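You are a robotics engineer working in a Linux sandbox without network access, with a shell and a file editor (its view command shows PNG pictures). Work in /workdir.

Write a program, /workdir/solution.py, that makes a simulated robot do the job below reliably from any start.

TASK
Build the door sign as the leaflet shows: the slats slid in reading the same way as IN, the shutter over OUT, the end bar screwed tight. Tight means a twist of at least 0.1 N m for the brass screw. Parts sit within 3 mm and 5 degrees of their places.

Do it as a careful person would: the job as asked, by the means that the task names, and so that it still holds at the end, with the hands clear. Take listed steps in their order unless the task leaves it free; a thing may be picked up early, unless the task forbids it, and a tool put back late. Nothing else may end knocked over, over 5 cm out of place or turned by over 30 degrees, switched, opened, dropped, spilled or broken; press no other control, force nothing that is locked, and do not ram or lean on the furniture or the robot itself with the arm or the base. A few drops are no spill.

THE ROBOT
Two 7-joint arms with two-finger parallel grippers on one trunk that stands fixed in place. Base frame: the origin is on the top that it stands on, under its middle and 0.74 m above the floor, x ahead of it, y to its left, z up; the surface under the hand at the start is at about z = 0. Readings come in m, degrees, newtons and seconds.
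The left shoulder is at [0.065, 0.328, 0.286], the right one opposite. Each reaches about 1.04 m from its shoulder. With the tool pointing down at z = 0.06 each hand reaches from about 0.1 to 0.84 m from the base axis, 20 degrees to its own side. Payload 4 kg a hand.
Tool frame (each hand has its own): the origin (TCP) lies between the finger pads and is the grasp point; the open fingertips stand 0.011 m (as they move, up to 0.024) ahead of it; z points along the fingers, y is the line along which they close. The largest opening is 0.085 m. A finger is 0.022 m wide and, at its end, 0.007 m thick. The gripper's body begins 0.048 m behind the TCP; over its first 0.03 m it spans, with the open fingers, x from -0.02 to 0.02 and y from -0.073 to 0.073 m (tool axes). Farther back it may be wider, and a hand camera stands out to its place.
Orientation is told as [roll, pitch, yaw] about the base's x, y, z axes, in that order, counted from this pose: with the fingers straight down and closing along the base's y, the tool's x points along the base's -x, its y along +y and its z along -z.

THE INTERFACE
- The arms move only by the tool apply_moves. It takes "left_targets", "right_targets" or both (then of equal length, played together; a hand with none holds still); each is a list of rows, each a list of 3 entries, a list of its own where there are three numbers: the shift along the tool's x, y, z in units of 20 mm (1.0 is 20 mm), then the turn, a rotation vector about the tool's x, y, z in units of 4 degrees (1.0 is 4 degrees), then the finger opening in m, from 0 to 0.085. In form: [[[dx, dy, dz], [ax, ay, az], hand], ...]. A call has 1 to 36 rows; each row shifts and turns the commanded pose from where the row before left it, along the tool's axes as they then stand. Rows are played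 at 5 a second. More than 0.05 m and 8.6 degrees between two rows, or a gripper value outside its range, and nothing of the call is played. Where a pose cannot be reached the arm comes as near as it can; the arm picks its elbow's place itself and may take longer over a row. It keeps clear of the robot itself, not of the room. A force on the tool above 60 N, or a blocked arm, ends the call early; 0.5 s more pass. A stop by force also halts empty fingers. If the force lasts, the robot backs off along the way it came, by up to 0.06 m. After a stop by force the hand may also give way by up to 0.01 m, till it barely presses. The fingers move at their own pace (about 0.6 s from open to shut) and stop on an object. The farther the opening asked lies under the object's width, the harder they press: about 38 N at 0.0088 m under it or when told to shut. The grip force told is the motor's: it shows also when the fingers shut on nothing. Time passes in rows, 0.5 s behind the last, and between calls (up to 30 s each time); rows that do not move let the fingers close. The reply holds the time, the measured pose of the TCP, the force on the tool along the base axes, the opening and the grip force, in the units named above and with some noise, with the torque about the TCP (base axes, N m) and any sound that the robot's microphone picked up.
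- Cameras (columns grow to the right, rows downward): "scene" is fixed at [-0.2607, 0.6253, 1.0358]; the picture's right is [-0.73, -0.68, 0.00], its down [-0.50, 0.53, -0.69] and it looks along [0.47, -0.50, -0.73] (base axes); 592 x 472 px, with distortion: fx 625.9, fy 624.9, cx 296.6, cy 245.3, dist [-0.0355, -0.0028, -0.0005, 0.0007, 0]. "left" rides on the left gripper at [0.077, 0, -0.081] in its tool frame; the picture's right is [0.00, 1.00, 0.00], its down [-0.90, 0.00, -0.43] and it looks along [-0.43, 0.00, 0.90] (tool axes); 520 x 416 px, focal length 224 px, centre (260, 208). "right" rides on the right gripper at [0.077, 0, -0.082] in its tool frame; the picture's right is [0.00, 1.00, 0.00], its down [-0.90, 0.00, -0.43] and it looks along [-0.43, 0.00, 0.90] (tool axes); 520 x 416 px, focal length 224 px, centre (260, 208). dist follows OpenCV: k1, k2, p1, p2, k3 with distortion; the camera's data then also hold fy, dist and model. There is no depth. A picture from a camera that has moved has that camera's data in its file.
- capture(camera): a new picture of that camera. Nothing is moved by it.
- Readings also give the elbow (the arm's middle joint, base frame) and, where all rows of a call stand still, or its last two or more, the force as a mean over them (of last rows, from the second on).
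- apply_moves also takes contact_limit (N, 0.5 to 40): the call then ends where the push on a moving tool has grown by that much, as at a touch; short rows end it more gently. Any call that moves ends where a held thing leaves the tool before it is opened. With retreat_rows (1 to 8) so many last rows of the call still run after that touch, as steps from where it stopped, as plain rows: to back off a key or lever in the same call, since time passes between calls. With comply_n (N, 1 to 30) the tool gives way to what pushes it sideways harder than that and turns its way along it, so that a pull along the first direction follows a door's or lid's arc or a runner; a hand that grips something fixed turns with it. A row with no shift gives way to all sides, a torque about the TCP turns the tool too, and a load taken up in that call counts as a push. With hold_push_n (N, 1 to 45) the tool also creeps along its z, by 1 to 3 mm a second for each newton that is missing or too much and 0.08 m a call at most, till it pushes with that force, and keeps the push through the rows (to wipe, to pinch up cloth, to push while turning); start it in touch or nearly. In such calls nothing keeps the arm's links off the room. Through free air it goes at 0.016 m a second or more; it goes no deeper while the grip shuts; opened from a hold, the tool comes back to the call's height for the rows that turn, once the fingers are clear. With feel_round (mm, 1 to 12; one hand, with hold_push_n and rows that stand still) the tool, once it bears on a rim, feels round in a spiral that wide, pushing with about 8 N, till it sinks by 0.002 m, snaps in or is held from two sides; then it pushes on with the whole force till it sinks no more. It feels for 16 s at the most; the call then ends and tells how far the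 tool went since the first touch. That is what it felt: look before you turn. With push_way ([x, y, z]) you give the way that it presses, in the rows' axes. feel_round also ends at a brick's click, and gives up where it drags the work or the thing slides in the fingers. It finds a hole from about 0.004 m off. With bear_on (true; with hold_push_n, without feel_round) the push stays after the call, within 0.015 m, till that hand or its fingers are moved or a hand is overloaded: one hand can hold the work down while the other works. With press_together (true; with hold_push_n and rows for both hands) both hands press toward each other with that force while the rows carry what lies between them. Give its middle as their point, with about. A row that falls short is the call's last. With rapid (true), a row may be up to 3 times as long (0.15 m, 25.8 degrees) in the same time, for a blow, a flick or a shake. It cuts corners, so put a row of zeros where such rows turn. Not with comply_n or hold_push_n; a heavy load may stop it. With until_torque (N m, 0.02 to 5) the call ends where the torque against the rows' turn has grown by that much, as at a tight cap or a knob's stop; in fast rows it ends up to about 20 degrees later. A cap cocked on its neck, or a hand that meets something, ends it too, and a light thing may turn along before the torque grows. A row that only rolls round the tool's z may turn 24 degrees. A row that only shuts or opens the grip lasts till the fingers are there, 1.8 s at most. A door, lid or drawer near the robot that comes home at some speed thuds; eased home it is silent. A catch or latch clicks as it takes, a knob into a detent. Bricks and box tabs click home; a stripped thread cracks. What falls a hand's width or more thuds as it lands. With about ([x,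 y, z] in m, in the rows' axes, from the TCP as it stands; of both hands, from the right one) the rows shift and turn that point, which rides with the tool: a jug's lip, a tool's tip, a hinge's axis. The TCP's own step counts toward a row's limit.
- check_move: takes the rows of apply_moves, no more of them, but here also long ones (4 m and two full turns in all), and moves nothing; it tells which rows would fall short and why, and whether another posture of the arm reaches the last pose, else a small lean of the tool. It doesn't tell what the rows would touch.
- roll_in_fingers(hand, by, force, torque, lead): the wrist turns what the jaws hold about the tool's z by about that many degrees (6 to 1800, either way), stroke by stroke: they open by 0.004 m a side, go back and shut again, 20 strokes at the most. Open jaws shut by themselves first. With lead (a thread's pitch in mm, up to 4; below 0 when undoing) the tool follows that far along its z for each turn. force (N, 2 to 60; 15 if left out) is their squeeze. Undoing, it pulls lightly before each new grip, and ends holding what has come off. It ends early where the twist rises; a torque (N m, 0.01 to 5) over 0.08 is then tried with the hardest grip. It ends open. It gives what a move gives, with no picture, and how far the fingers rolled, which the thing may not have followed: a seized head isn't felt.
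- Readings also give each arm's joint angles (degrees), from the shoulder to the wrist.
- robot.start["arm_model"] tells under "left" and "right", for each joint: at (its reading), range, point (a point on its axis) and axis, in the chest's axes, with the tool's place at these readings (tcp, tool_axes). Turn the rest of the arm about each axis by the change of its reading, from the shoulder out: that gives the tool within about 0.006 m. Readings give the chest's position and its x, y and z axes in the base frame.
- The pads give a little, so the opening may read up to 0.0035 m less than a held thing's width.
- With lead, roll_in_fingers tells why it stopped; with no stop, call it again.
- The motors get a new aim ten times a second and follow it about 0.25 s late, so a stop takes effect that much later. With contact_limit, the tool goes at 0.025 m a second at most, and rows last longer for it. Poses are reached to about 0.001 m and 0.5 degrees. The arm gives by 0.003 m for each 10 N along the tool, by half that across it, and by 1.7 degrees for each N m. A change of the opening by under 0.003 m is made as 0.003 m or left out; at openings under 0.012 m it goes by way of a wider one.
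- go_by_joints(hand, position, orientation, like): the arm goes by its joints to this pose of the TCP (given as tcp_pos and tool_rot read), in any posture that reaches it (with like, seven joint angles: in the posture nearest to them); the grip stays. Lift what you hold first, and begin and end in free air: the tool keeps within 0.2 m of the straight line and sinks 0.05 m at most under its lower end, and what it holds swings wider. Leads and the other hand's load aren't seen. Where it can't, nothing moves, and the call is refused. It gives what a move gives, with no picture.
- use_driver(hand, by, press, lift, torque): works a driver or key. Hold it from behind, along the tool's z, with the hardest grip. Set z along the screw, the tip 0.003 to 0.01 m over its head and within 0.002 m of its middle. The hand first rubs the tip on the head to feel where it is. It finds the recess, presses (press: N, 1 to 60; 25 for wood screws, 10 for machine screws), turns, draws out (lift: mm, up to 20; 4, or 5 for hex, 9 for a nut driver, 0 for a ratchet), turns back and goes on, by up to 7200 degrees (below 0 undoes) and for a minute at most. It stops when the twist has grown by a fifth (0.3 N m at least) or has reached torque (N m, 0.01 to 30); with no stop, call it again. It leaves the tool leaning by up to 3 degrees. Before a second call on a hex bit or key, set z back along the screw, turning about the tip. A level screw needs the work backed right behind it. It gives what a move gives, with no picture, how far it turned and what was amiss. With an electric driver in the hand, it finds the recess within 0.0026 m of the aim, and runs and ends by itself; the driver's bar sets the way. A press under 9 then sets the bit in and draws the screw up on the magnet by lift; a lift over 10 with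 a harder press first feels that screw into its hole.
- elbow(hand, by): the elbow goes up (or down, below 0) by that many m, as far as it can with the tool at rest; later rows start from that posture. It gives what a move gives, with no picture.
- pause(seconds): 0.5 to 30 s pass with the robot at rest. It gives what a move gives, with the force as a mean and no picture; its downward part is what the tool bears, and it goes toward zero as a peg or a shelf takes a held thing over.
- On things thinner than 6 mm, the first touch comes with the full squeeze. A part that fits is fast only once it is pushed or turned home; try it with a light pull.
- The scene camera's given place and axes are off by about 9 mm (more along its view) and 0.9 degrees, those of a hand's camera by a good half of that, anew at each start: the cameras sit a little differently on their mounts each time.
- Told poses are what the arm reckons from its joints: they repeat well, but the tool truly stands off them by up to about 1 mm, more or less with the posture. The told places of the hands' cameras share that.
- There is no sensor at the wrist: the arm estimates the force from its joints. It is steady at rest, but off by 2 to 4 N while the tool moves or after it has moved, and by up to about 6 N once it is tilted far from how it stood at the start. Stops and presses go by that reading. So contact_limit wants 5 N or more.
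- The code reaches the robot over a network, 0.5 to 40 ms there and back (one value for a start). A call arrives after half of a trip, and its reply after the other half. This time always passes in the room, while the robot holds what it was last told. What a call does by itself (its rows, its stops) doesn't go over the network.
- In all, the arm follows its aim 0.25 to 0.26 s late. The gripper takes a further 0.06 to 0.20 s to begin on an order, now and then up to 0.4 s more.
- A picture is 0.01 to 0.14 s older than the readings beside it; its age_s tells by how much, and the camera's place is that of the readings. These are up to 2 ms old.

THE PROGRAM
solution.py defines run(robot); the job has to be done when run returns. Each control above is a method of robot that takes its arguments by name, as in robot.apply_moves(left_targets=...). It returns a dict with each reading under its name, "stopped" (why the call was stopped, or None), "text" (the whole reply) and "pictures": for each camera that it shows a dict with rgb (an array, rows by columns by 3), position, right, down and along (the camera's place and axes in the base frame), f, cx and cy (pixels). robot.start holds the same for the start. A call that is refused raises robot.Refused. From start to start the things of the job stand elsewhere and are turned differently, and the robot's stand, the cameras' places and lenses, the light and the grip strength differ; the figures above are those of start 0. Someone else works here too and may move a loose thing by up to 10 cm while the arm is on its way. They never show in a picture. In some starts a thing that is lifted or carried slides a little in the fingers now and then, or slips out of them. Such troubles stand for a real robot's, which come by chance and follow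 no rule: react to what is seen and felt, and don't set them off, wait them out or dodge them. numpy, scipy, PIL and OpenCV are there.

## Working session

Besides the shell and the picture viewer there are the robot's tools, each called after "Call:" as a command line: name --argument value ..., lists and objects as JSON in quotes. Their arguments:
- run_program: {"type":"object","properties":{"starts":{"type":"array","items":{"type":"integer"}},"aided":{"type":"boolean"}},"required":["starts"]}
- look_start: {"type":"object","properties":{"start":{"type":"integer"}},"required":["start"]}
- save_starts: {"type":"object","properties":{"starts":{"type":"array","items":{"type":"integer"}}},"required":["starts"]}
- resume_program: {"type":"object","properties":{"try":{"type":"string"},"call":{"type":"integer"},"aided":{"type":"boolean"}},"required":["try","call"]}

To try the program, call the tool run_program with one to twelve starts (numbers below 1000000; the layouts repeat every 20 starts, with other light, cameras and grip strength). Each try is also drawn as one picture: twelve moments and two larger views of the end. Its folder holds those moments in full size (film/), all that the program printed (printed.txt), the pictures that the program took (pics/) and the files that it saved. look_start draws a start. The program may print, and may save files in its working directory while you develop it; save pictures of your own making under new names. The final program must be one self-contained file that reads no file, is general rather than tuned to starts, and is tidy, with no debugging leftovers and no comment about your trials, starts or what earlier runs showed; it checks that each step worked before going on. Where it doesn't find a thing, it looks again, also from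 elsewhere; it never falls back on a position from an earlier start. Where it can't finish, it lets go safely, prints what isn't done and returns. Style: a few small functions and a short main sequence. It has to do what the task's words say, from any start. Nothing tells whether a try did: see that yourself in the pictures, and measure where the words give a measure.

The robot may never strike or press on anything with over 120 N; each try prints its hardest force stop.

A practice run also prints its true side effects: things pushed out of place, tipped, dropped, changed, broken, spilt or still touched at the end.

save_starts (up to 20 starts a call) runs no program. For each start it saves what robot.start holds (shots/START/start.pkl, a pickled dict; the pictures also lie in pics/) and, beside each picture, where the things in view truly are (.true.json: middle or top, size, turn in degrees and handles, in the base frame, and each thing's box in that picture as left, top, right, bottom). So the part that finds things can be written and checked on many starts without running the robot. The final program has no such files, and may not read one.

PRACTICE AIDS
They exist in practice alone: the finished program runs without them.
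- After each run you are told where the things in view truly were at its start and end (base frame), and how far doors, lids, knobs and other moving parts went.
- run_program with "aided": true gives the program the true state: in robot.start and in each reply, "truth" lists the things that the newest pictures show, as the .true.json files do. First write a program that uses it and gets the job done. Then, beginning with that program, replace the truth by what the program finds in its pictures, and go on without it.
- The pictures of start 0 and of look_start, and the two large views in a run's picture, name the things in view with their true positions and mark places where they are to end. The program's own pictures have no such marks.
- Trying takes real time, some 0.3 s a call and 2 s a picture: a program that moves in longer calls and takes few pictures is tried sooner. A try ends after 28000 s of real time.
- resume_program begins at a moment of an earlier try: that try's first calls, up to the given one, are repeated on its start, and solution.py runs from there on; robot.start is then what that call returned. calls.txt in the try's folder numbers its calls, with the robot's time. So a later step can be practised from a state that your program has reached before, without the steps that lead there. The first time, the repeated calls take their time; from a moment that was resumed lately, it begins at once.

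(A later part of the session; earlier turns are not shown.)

View /workdir/pics/m0.png

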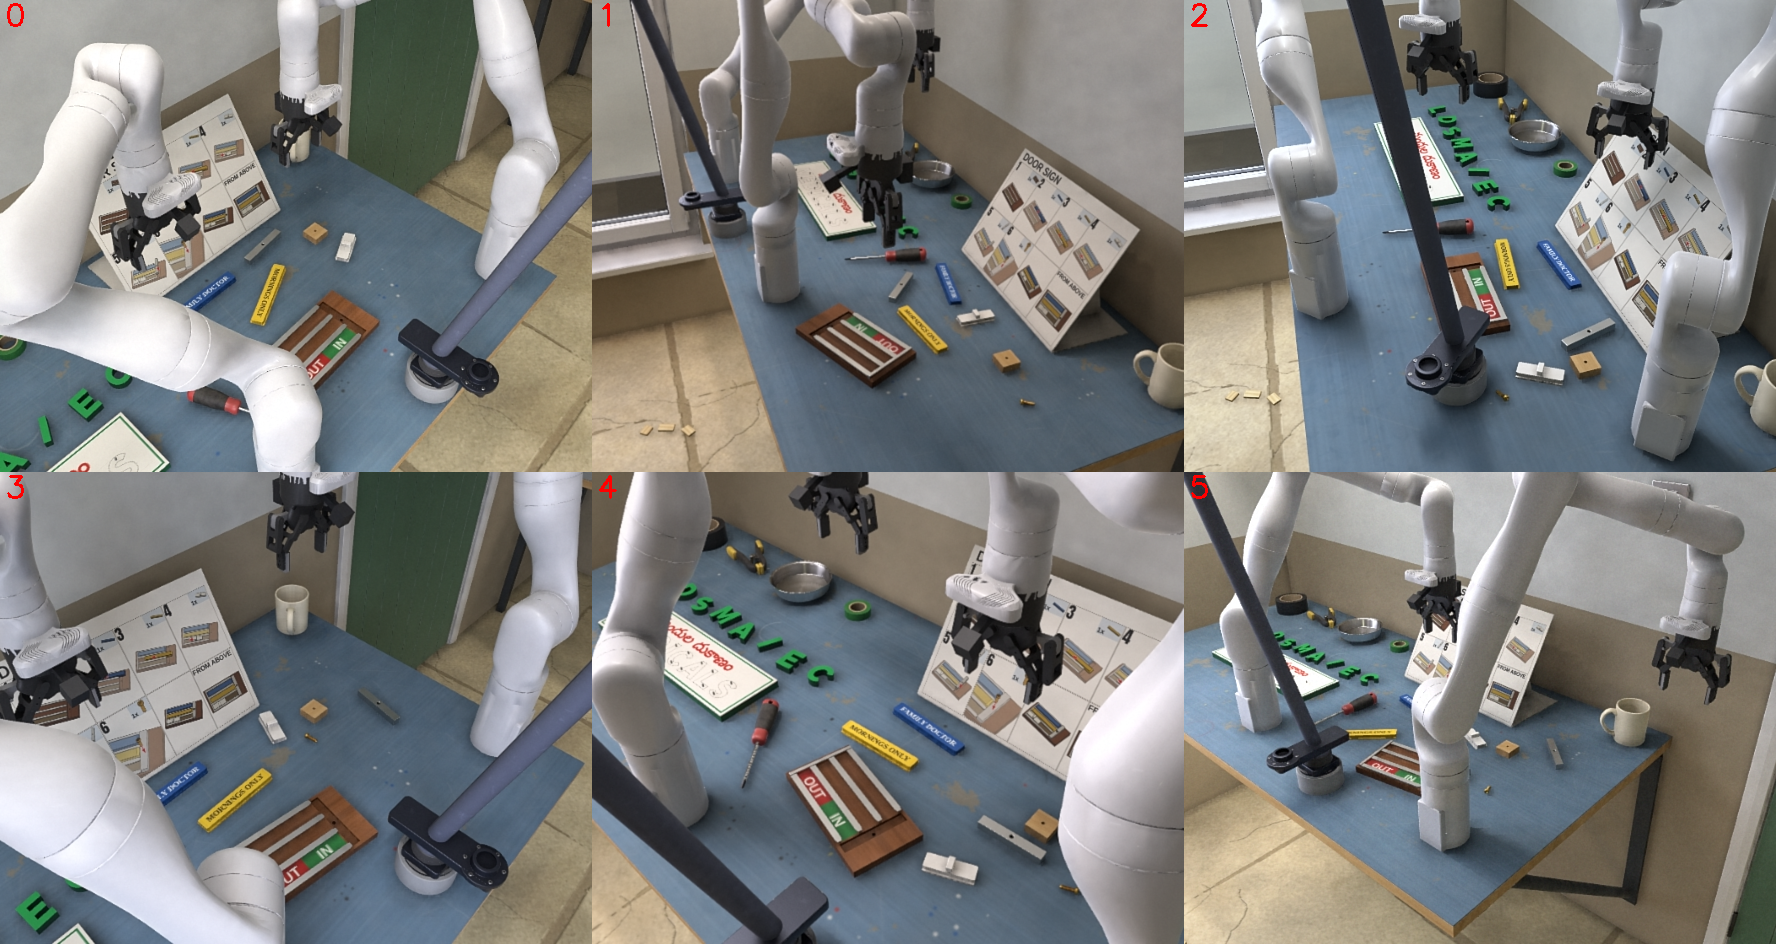

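View /workdir/pics/m6.png

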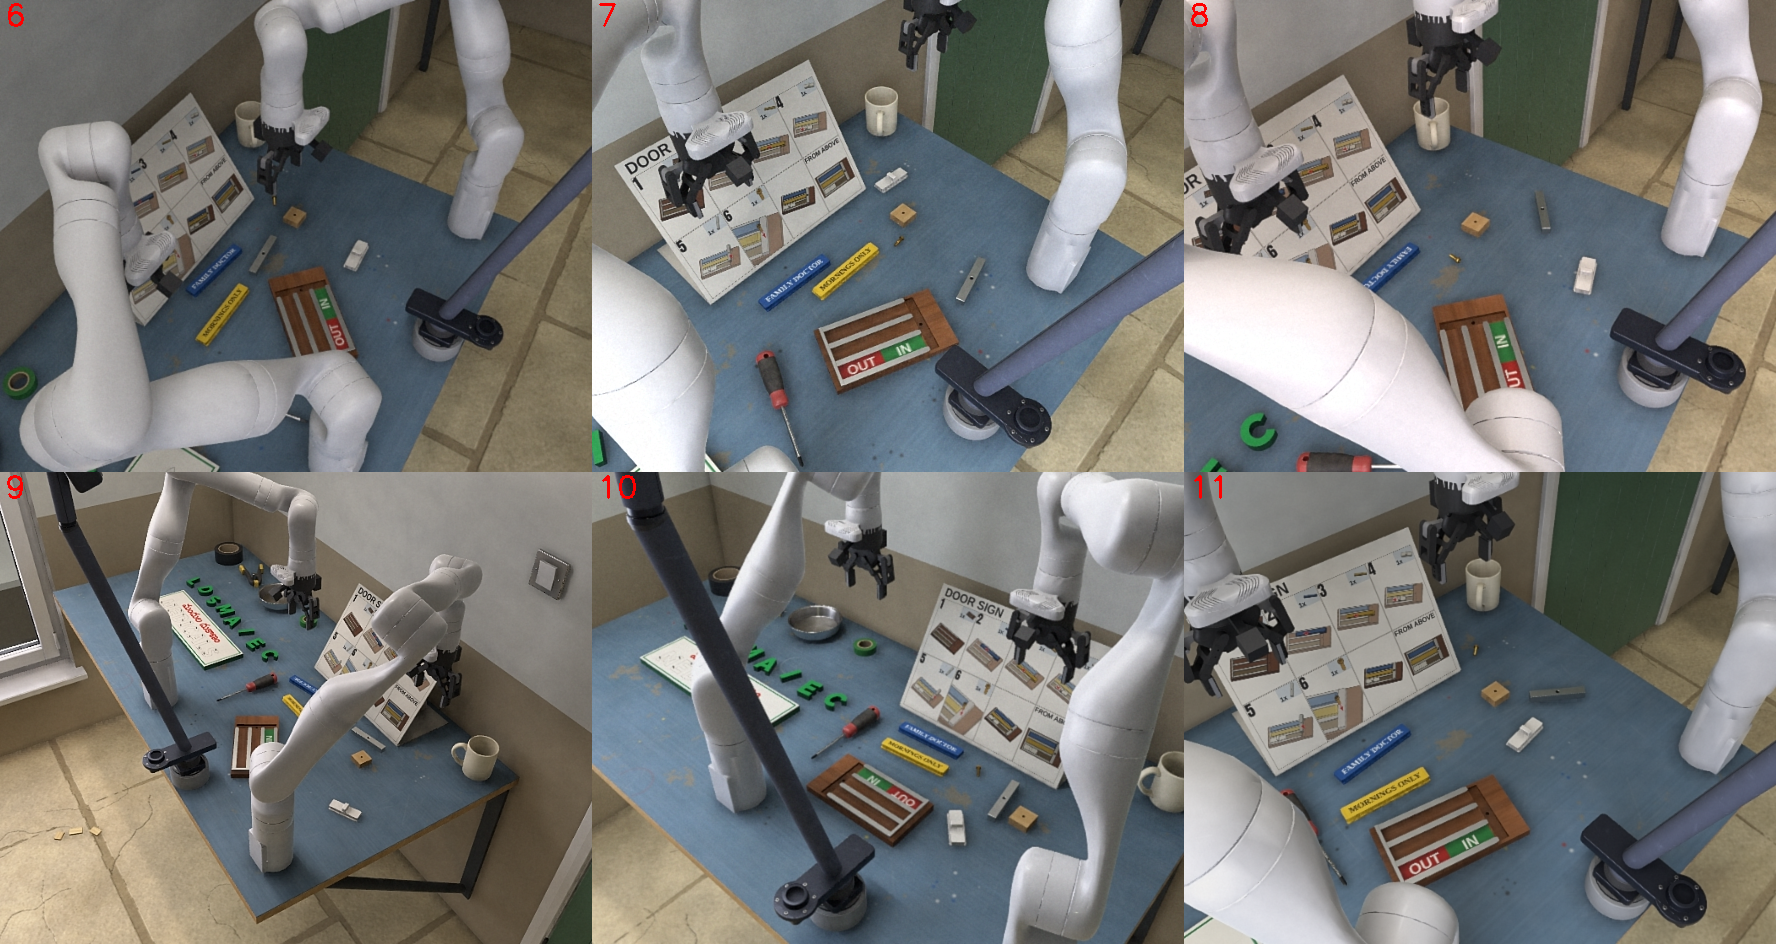

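View /workdir/pics/m12.png

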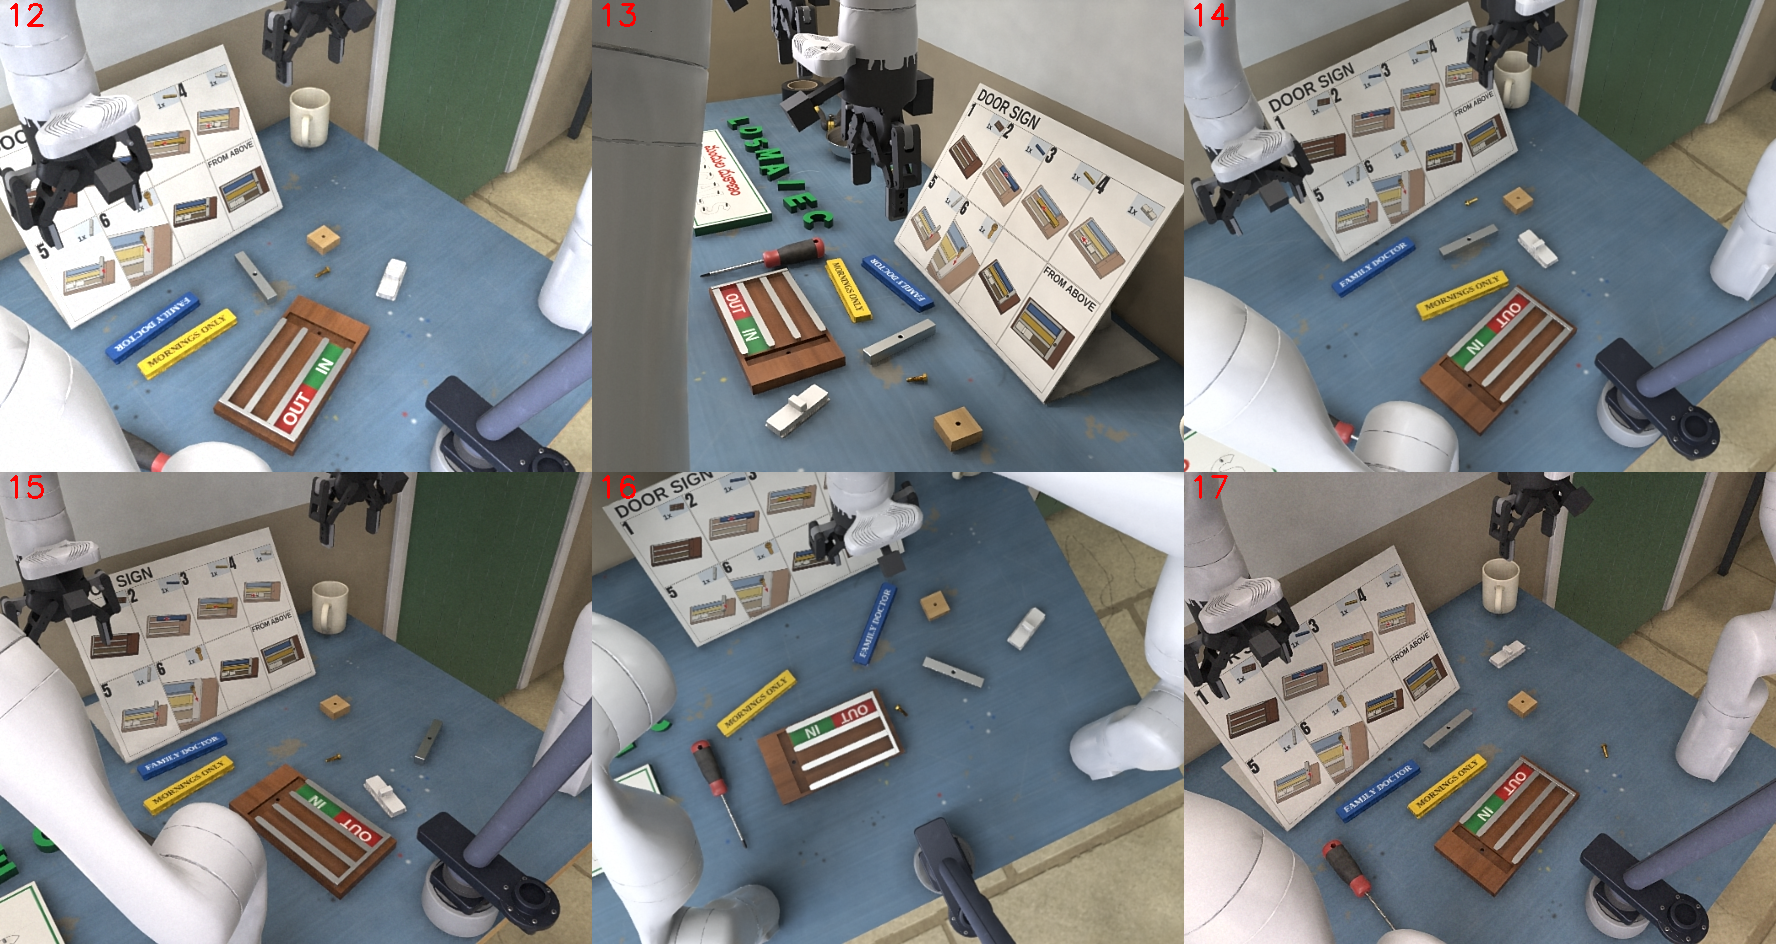

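```bash
cd /workdir; mkdir -p dev; cat > dev/base.py <<'E'
import numpy as np, cv2
from scipy.spatial.transform import Rotation as Rot
R0=np.diag([-1.,1.,-1.])
def rpy(r,p,y): return Rot.from_euler('xyz',[r,p,y],degrees=True).as_matrix()@R0
class Bot:
    def __init__(s,robot):
        s.r=robot; s.last=dict(robot.start); s.grip={h:min(.085,robot.start[h+'_grip_width']) for h in('left','right')}
    def pose(s,h):
        return np.array(s.last[h+'_tcp_pos'],float), rpy(*s.last[h+'_tool_rot'])
    def upd(s,r):
        s.last.update({k:v for k,v in r.items()}); return r
    def rows(s,h,p1,R1,g=None,step=.04,ang=8,p0=None,Rs=None):
        if p0 is None: p0,Rs=s.pose(h)
        g=s.grip[h] if g is None else g
        rv=Rot.from_matrix(Rs.T@R1).as_rotvec()
        n=max(1,int(np.ceil(max(np.linalg.norm(p1-p0)/step,np.degrees(np.linalg.norm(rv))/ang))))
        out=[];R=Rs
        for i in range(n):
            out.append([list(map(float,R.T@(p1-p0)/n/.02)),list(map(float,np.degrees(rv)/n/4)),float(g)])
            R=R@Rot.from_rotvec(rv/n).as_matrix()
        return out
    def go(s,h,p,R=None,g=None,step=.04,ang=8,**kw):
        p=np.array(p,float)
        if R is None: R=s.pose(h)[1]
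        rows=s.rows(h,p,R,g,step,ang)
        if g is not None: s.grip[h]=g
        for i in range(0,len(rows),36):
            r=s.upd(s.r.apply_moves(**{h+'_targets':rows[i:i+36]},**kw))
            if r['stopped']: print('STOP',r['stopped']);break
        pp,RR=s.pose(h)
        print(h,'go',np.round(p,4),'err',np.round((pp-p)*1000,1),round(np.degrees(Rot.from_matrix(RR.T@R).magnitude()),1),'F',r[h+'_ft_force'],'w',r[h+'_grip_width'],'q',r[h+'_joint angles'],'t',r['time'])
        return r
    def cap(s,c):
        r=s.upd(s.r.capture(camera=c)); return r['pictures'][c]
CAM=np.array([.077,0,-.081]); AL=np.array([-.43,0,.903])
def campose(target,dist,R):
    return np.array(target)-R@AL*dist-R@CAM
E
cat dev/base.py > solution.py; cat >> solution.py <<'E'
def run(robot):
    b=Bot(robot)
    r=b.go('left',[.36,.35,.33],rpy(0,0,0))
    print(r['text']); print(r.keys(), r['pictures'].keys())
    R=rpy(0,-30,0)
    b.go('right',[.42,-.05,.28],R)
    for y in(-.06,.02,.10,.18):
        for (x,z) in((.64,.19),(.58,.08)):
            b.go('right',campose([x,y,z],.17,R),R); b.cap('right')
    R=rpy(0,0,0)
    b.go('right',[.4,.05,.2],R)
    R=rpy(0,20,0)
    b.go('right',campose([.21,.083,.02],.20,R),R); b.cap('right')
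    b.go('right',campose([.21,0,.02],.16,R),R); b.cap('right')
    R=rpy(0,-5,90)
    b.go('right',campose([.21,0.0,.02],.15,R),R); b.cap('right')
    R=rpy(0,0,0)
    b.go('right',campose([.34,-.152,.01],.14,R),R); b.cap('right')
    b.go('right',campose([.418,-.135,.01],.14,R),R); b.cap('right')
E
```

```text
(no output)
```

Call:
run_program --starts '[0]' --aided true

```text
start 0: the program ran to its end; ended at 26 s after 29 calls; force stops 0; side effects: none; picture: runs/003_start0/film.png
truly, at the start (base frame, m): door sign board middle [0.21, 0.083, 0.012], turned -88.0 degrees; name slat middle [0.468, 0.16, 0.006], turned -90.0 degrees; hours slat middle [0.373, 0.062, 0.006], turned 118.0 degrees; shutter middle [0.34, -0.152, 0.011], turned 117.0 degrees; end bar middle [0.478, -0.025, 0.008], turned 7.0 degrees; brass screw middle [0.382, 0.208, 0.004], turned 147.0 degrees; screw holder middle [0.418, -0.135, 0.009], turned -90.0 degrees; leaflet middle [0.632, 0.07, 0.133], turned -90.0 degrees; cross screwdriver middle [0.218, 0.29, 0.015], turned -156.0 degrees; letter c middle [0.441, 0.401, 0.008], turned -104.0 degrees; mug middle [0.65, -0.31, 0.048], turned 130.0 degrees; letter e middle [0.433, 0.48, 0.008], turned -84.0 degrees; letter i middle [0.441, 0.56, 0.008], turned -110.0 degrees
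truly, at the end (base frame, m): door sign board middle [0.21, 0.083, 0.012], turned -88.0 degrees; name slat middle [0.468, 0.16, 0.006], turned -90.0 degrees; hours slat middle [0.373, 0.062, 0.006], turned 118.0 degrees; shutter middle [0.34, -0.152, 0.011], turned 117.0 degrees; end bar middle [0.478, -0.025, 0.008], turned 7.0 degrees; brass screw middle [0.382, 0.208, 0.004], turned 147.0 degrees; screw holder middle [0.418, -0.135, 0.009], turned -90.0 degrees; leaflet middle [0.632, 0.07, 0.133], turned -90.0 degrees; mug middle [0.65, -0.31, 0.048], turned 130.0 degrees; letter c middle [0.441, 0.401, 0.008], turned -104.0 degrees; cross screwdriver middle [0.218, 0.29, 0.015], turned -156.0 degrees; letter e middle [0.433, 0.48, 0.008], turned -84.0 degrees; letter i middle [0.441, 0.56, 0.008], turned -110.0 degrees; letter a middle [0.433, 0.64, 0.008], turned -80.0 degrees
me', 'left_tcp_pos', 'left_tool_rot', 'left_ft_force', 'left_moment', 'left_grip_width', 'left_gripper_force', 'left_joint angles', 'left_elbow', 'right_tcp_pos', 'right_tool_rot', 'right_ft_force', 'right_moment', 'right_grip_width', 'right_gripper_force', 'right_joint angles', 'right_elbow', "left joints allow a turn about the tool's z of", 'chest position', 'chest axes', 'truth', 'pictures']) dict_keys([])
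right go [ 0.42 -0.05  0.28] err [ 0.3 -0.5  0.3] 0.3 F [-0.3, -0.4, -0.9] w 0.0853 q [30.3, 11.8, -27.5, 108.1, 40.0, 51.0, 100.5] t 2.3
right go [ 0.6071 -0.06    0.2547] err [-0.6  0.7  1.4] 0.2 F [-0.4, -0.2, 0.6] w 0.0853 q [19.2, 29.4, -23.7, 87.9, 41.8, 47.0, 117.9] t 4.6
right go [ 0.5471 -0.06    0.1447] err [ 0.7 -0.2 -0.9] 0.1 F [0.2, -0.2, 0.3] w 0.0853 q [29.7, 32.2, -13.1, 106.4, 57.8, 30.4, 92.3] t 6.7
right go [0.6071 0.02   0.2547] err [-0.   0.3 -0.1] 0.1 F [0.0, 0.0, 0.5] w 0.0853 q [28.4, 35.9, -23.3, 76.8, 43.3, 54.6, 113.6] t 8.2
right go [0.5471 0.02   0.1447] err [ 0.4 -0.1  0.2] 0.1 F [-1.3, -0.5, -0.4] w 0.0853 q [36.2, 37.7, -15.8, 95.4, 54.8, 39.1, 91.6] t 9.5
right go [0.6071 0.1    0.2547] err [-0.4 -0.1 -0.2] 0.2 F [0.1, -0.1, 0.9] w 0.0853 q [36.8, 43.5, -22.9, 62.4, 44.1, 62.9, 112.6] t 10.8
right go [0.5471 0.1    0.1447] err [ 0.8 -0.3  0.2] 0.1 F [1.0, 1.1, 1.4] w 0.0853 q [42.3, 44.5, -17.4, 81.8, 51.7, 47.8, 93.3] t 12.3
right go [0.6071 0.18   0.2547] err [ 0.4  0.7 -1.1] 0.4 F [-0.9, 0.5, -0.9] w 0.0853 q [45.7, 53.9, -21.8, 41.0, 44.4, 73.3, 115.6] t 13.7
right go [0.5471 0.18   0.1447] err [0.1 0.  0.8] 0.4 F [0.7, 0.6, -0.4] w 0.0853 q [48.5, 52.3, -18.0, 65.0, 49.1, 56.6, 96.6] t 15.1
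right go [0.4  0.05 0.2 ] err [ 0.5  0.5 -0.1] 0.3 F [-0.4, 0.8, -0.3] w 0.0853 q [27.2, 37.4, -36.3, 81.6, 22.9, 68.4, 113.9] t 17.0
right go [0.2356 0.083  0.1167] err [-0.2 -0.2  0.1] 0.0 F [0.8, -0.5, -0.3] w 0.0853 q [31.7, 46.0, -40.9, 91.4, 11.6, 60.3, 108.5] t 18.5
right go [0.2394 0.     0.0768] err [-0.6 -0.5 -0.1] 0.3 F [-0.2, 0.8, 0.9] w 0.0853 q [22.3, 44.7, -41.0, 106.5, 14.0, 49.3, 112.9] t 19.6
right go [0.21   0.0077 0.0753] err [ 0.   0.8 -0.1] 0.1 F [-0.8, -0.1, 0.3] w 0.0853 q [27.2, 39.9, -53.1, 122.4, 52.4, 37.9, 154.3] t 22.6
right go [ 0.3568 -0.152   0.0554] err [-0.  -0.6  0.9] 0.2 F [0.8, 1.0, 0.5] w 0.0853 q [9.0, 34.2, -29.8, 123.5, 33.7, 30.5, 115.6] t 25.5
right go [ 0.4348 -0.135   0.0554] err [-0.1 -0.3  0.1] 0.1 F [-1.2, 1.2, -0.1] w 0.0853 q [6.0, 40.8, -31.6, 109.2, 32.8, 39.3, 122.5] t 26.4
```

```bash
cd /workdir; ls runs/003_start0 runs/003_start0/pics; head -c 2500 runs/003_start0/printed.txt; cat > dev/grid.py <<'E'
import sys,cv2,numpy as np
# grid.py out cols scale rot files...
out,cols,sc,rot=sys.argv[1],int(sys.argv[2]),float(sys.argv[3]),int(sys.argv[4])
ims=[]
for f in sys.argv[5:]:
    im=cv2.imread(f)
    if rot: im=cv2.rotate(im,cv2.ROTATE_180)
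    im=cv2.resize(im,None,fx=sc,fy=sc,interpolation=cv2.INTER_CUBIC if sc>1 else cv2.INTER_AREA)
    if ims and im.shape!=ims[0].shape: im=cv2.resize(im,ims[0].shape[1::-1])
    cv2.putText(im,f.split('/')[-1][:-4],(3,14),0,.5,(0,0,255),1); ims.append(im)
while len(ims)%cols: ims.append(np.zeros_like(ims[0]))
cv2.imwrite(out,np.vstack([np.hstack(ims[i:i+cols]) for i in range(0,len(ims),cols)]))
E
```

```text
runs/003_start0:
calls.txt
film
film.png
pics
printed.txt
solution.py

runs/003_start0/pics:
000_left.json
000_left.png
000_right.json
000_right.png
000_scene.json
000_scene.png
004_right.json
004_right.png
007_right.json
007_right.png
009_right.json
009_right.png
011_right.json
011_right.png
013_right.json
013_right.png
016_right.json
016_right.png
018_right.json
018_right.png
020_right.json
020_right.png
024_right.json
024_right.png
026_right.json
026_right.png
028_right.json
028_right.png
031_right.json
031_right.png
033_right.json
033_right.png
left go [0.36 0.35 0.33] err [-0.5  0.4  0.6] 0.2 F [2.3, -1.9, 0.7] w 0.0853 q [107.8, -40.8, 63.6, 104.7, 36.0, 95.0, 132.7] t 1.0
time: 1.0
left_tcp_pos: [0.3595, 0.3504, 0.3306]
left_tool_rot: [-0.2, -0.1, -0.1]
left_ft_force: [2.3, -1.9, 0.7]
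left_moment: [0.28, 0.25, 0.02]
left_grip_width: 0.0853
left_gripper_force: 0.1
left_joint angles: [107.8, -40.8, 63.6, 104.7, 36.0, 95.0, 132.7]
left_elbow: [0.1512, 0.585, 0.6081]
right_tcp_pos: [0.4443, -0.118, 0.2448]
right_tool_rot: [0.0, 0.0, 0.1]
right_ft_force: [0.1, 0.0, 0.1]
right_moment: [-0.03, 0.0, -0.02]
right_grip_width: 0.0853
right_gripper_force: 0.0
right_joint angles: [4.8, 25.0, -34.9, 91.5, 15.1, 68.3, 137.2]
right_elbow: [0.2339, -0.3222, 0.6689]
left joints allow a turn about the tool's z of: [70.0, -350.0]
chest position: [-0.0002, -0.0001, 0.2858]
chest axes: [[1.0, 0.0, 0.0], [0.0, 1.0, 0.0], [0.0, 0.0, 1.0]]
dict_keys(['stopped', 'text', 'time', 'left_tcp_pos', 'left_tool_rot', 'left_ft_force', 'left_moment', 'left_grip_width', 'left_gripper_force', 'left_joint angles', 'left_elbow', 'right_tcp_pos', 'right_tool_rot', 'right_ft_force', 'right_moment', 'right_grip_width', 'right_gripper_force', 'right_joint angles', 'right_elbow', "left joints allow a turn about the tool's z of", 'chest position', 'chest axes', 'truth', 'pictures']) dict_keys([])
right go [ 0.42 -0.05  0.28] err [ 0.3 -0.5  0.3] 0.3 F [-0.3, -0.4, -0.9] w 0.0853 q [30.3, 11.8, -27.5, 108.1, 40.0, 51.0, 100.5] t 2.3
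right go [ 0.6071 -0.06    0.2547] err [-0.6  0.7  1.4] 0.2 F [-0.4, -0.2, 0.6] w 0.0853 q [19.2, 29.4, -23.7, 87.9, 41.8, 47.0, 117.9] t 4.6
right go [ 0.5471 -0.06    0.1447] err [ 0.7 -0.2 -0.9] 0.1 F [0.2, -0.2, 0.3] w 0.0853 q [29.7, 32.2, -13.1, 106.4, 57.8, 30.4, 92.3] t 6.7
right go [0.6071 0.02   0.2547] err [-0.   0.3 -0.1] 0.1 F [0.0, 0.0, 0.5] w 0.0853 q [28.4, 35.9, -23.3, 76.8, 43.3, 54.6, 113.6] t 8.2
right go [0.5471 0.02   0.1447] err [ 0.4 -0.1  0.2] 0.1 F [-1.3, -0.5, -0.4] w 0.0853 q [36.2, 37.7, -15.8, 95.4, 54.8, 39.1, 91.6] t 9.5
right go [0.6071 0.1    0.2547] err [-0.4 -0.1 -0.2] 0.2 F [0.1, -0.1, 0.9] w 0.0853 q [36.8, 43.5, -22.9, 62.4, 44.1, 62.9, 112.6] t 10.8
right go [0.5471 0.1    0.1447] err [ 0.8 -0.3  0.2] 0.1 F [1.0, 1.1, 1.4] w 0.0853 q [42.3, 44.5, -17.4, 81.8, 51.7, 47.8, 93.3] t 12.3
right go [0.6071 0.18   0.2547] err [ 0.4  0.7 -1.1] 0.4 F [-0.9, 0.5, -0.9] w 0.0853 q [45.7, 53.9, -21.8, 41.0, 44.4, 73.3, 115.6] t 13.7
right go [0.5471 0.18   0.1447] err [0.1 0.  0.8] 
```

```bash
cd /workdir/runs/003_start0/pics; python3 /workdir/dev/grid.py /workdir/pics/a.png 2 1.7 1 016_right.png 009_right.png 018_right.png 011_right.png;  python3 /workdir/dev/grid.py /workdir/pics/b.png 2 1.7 1 004_right.png 007_right.png 020_right.png 013_right.png; python3 /workdir/dev/grid.py /workdir/pics/c.png 2 1.7 1 024_right.png 026_right.png 028_right.png 031_right.png
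```

```text
(no output)
```

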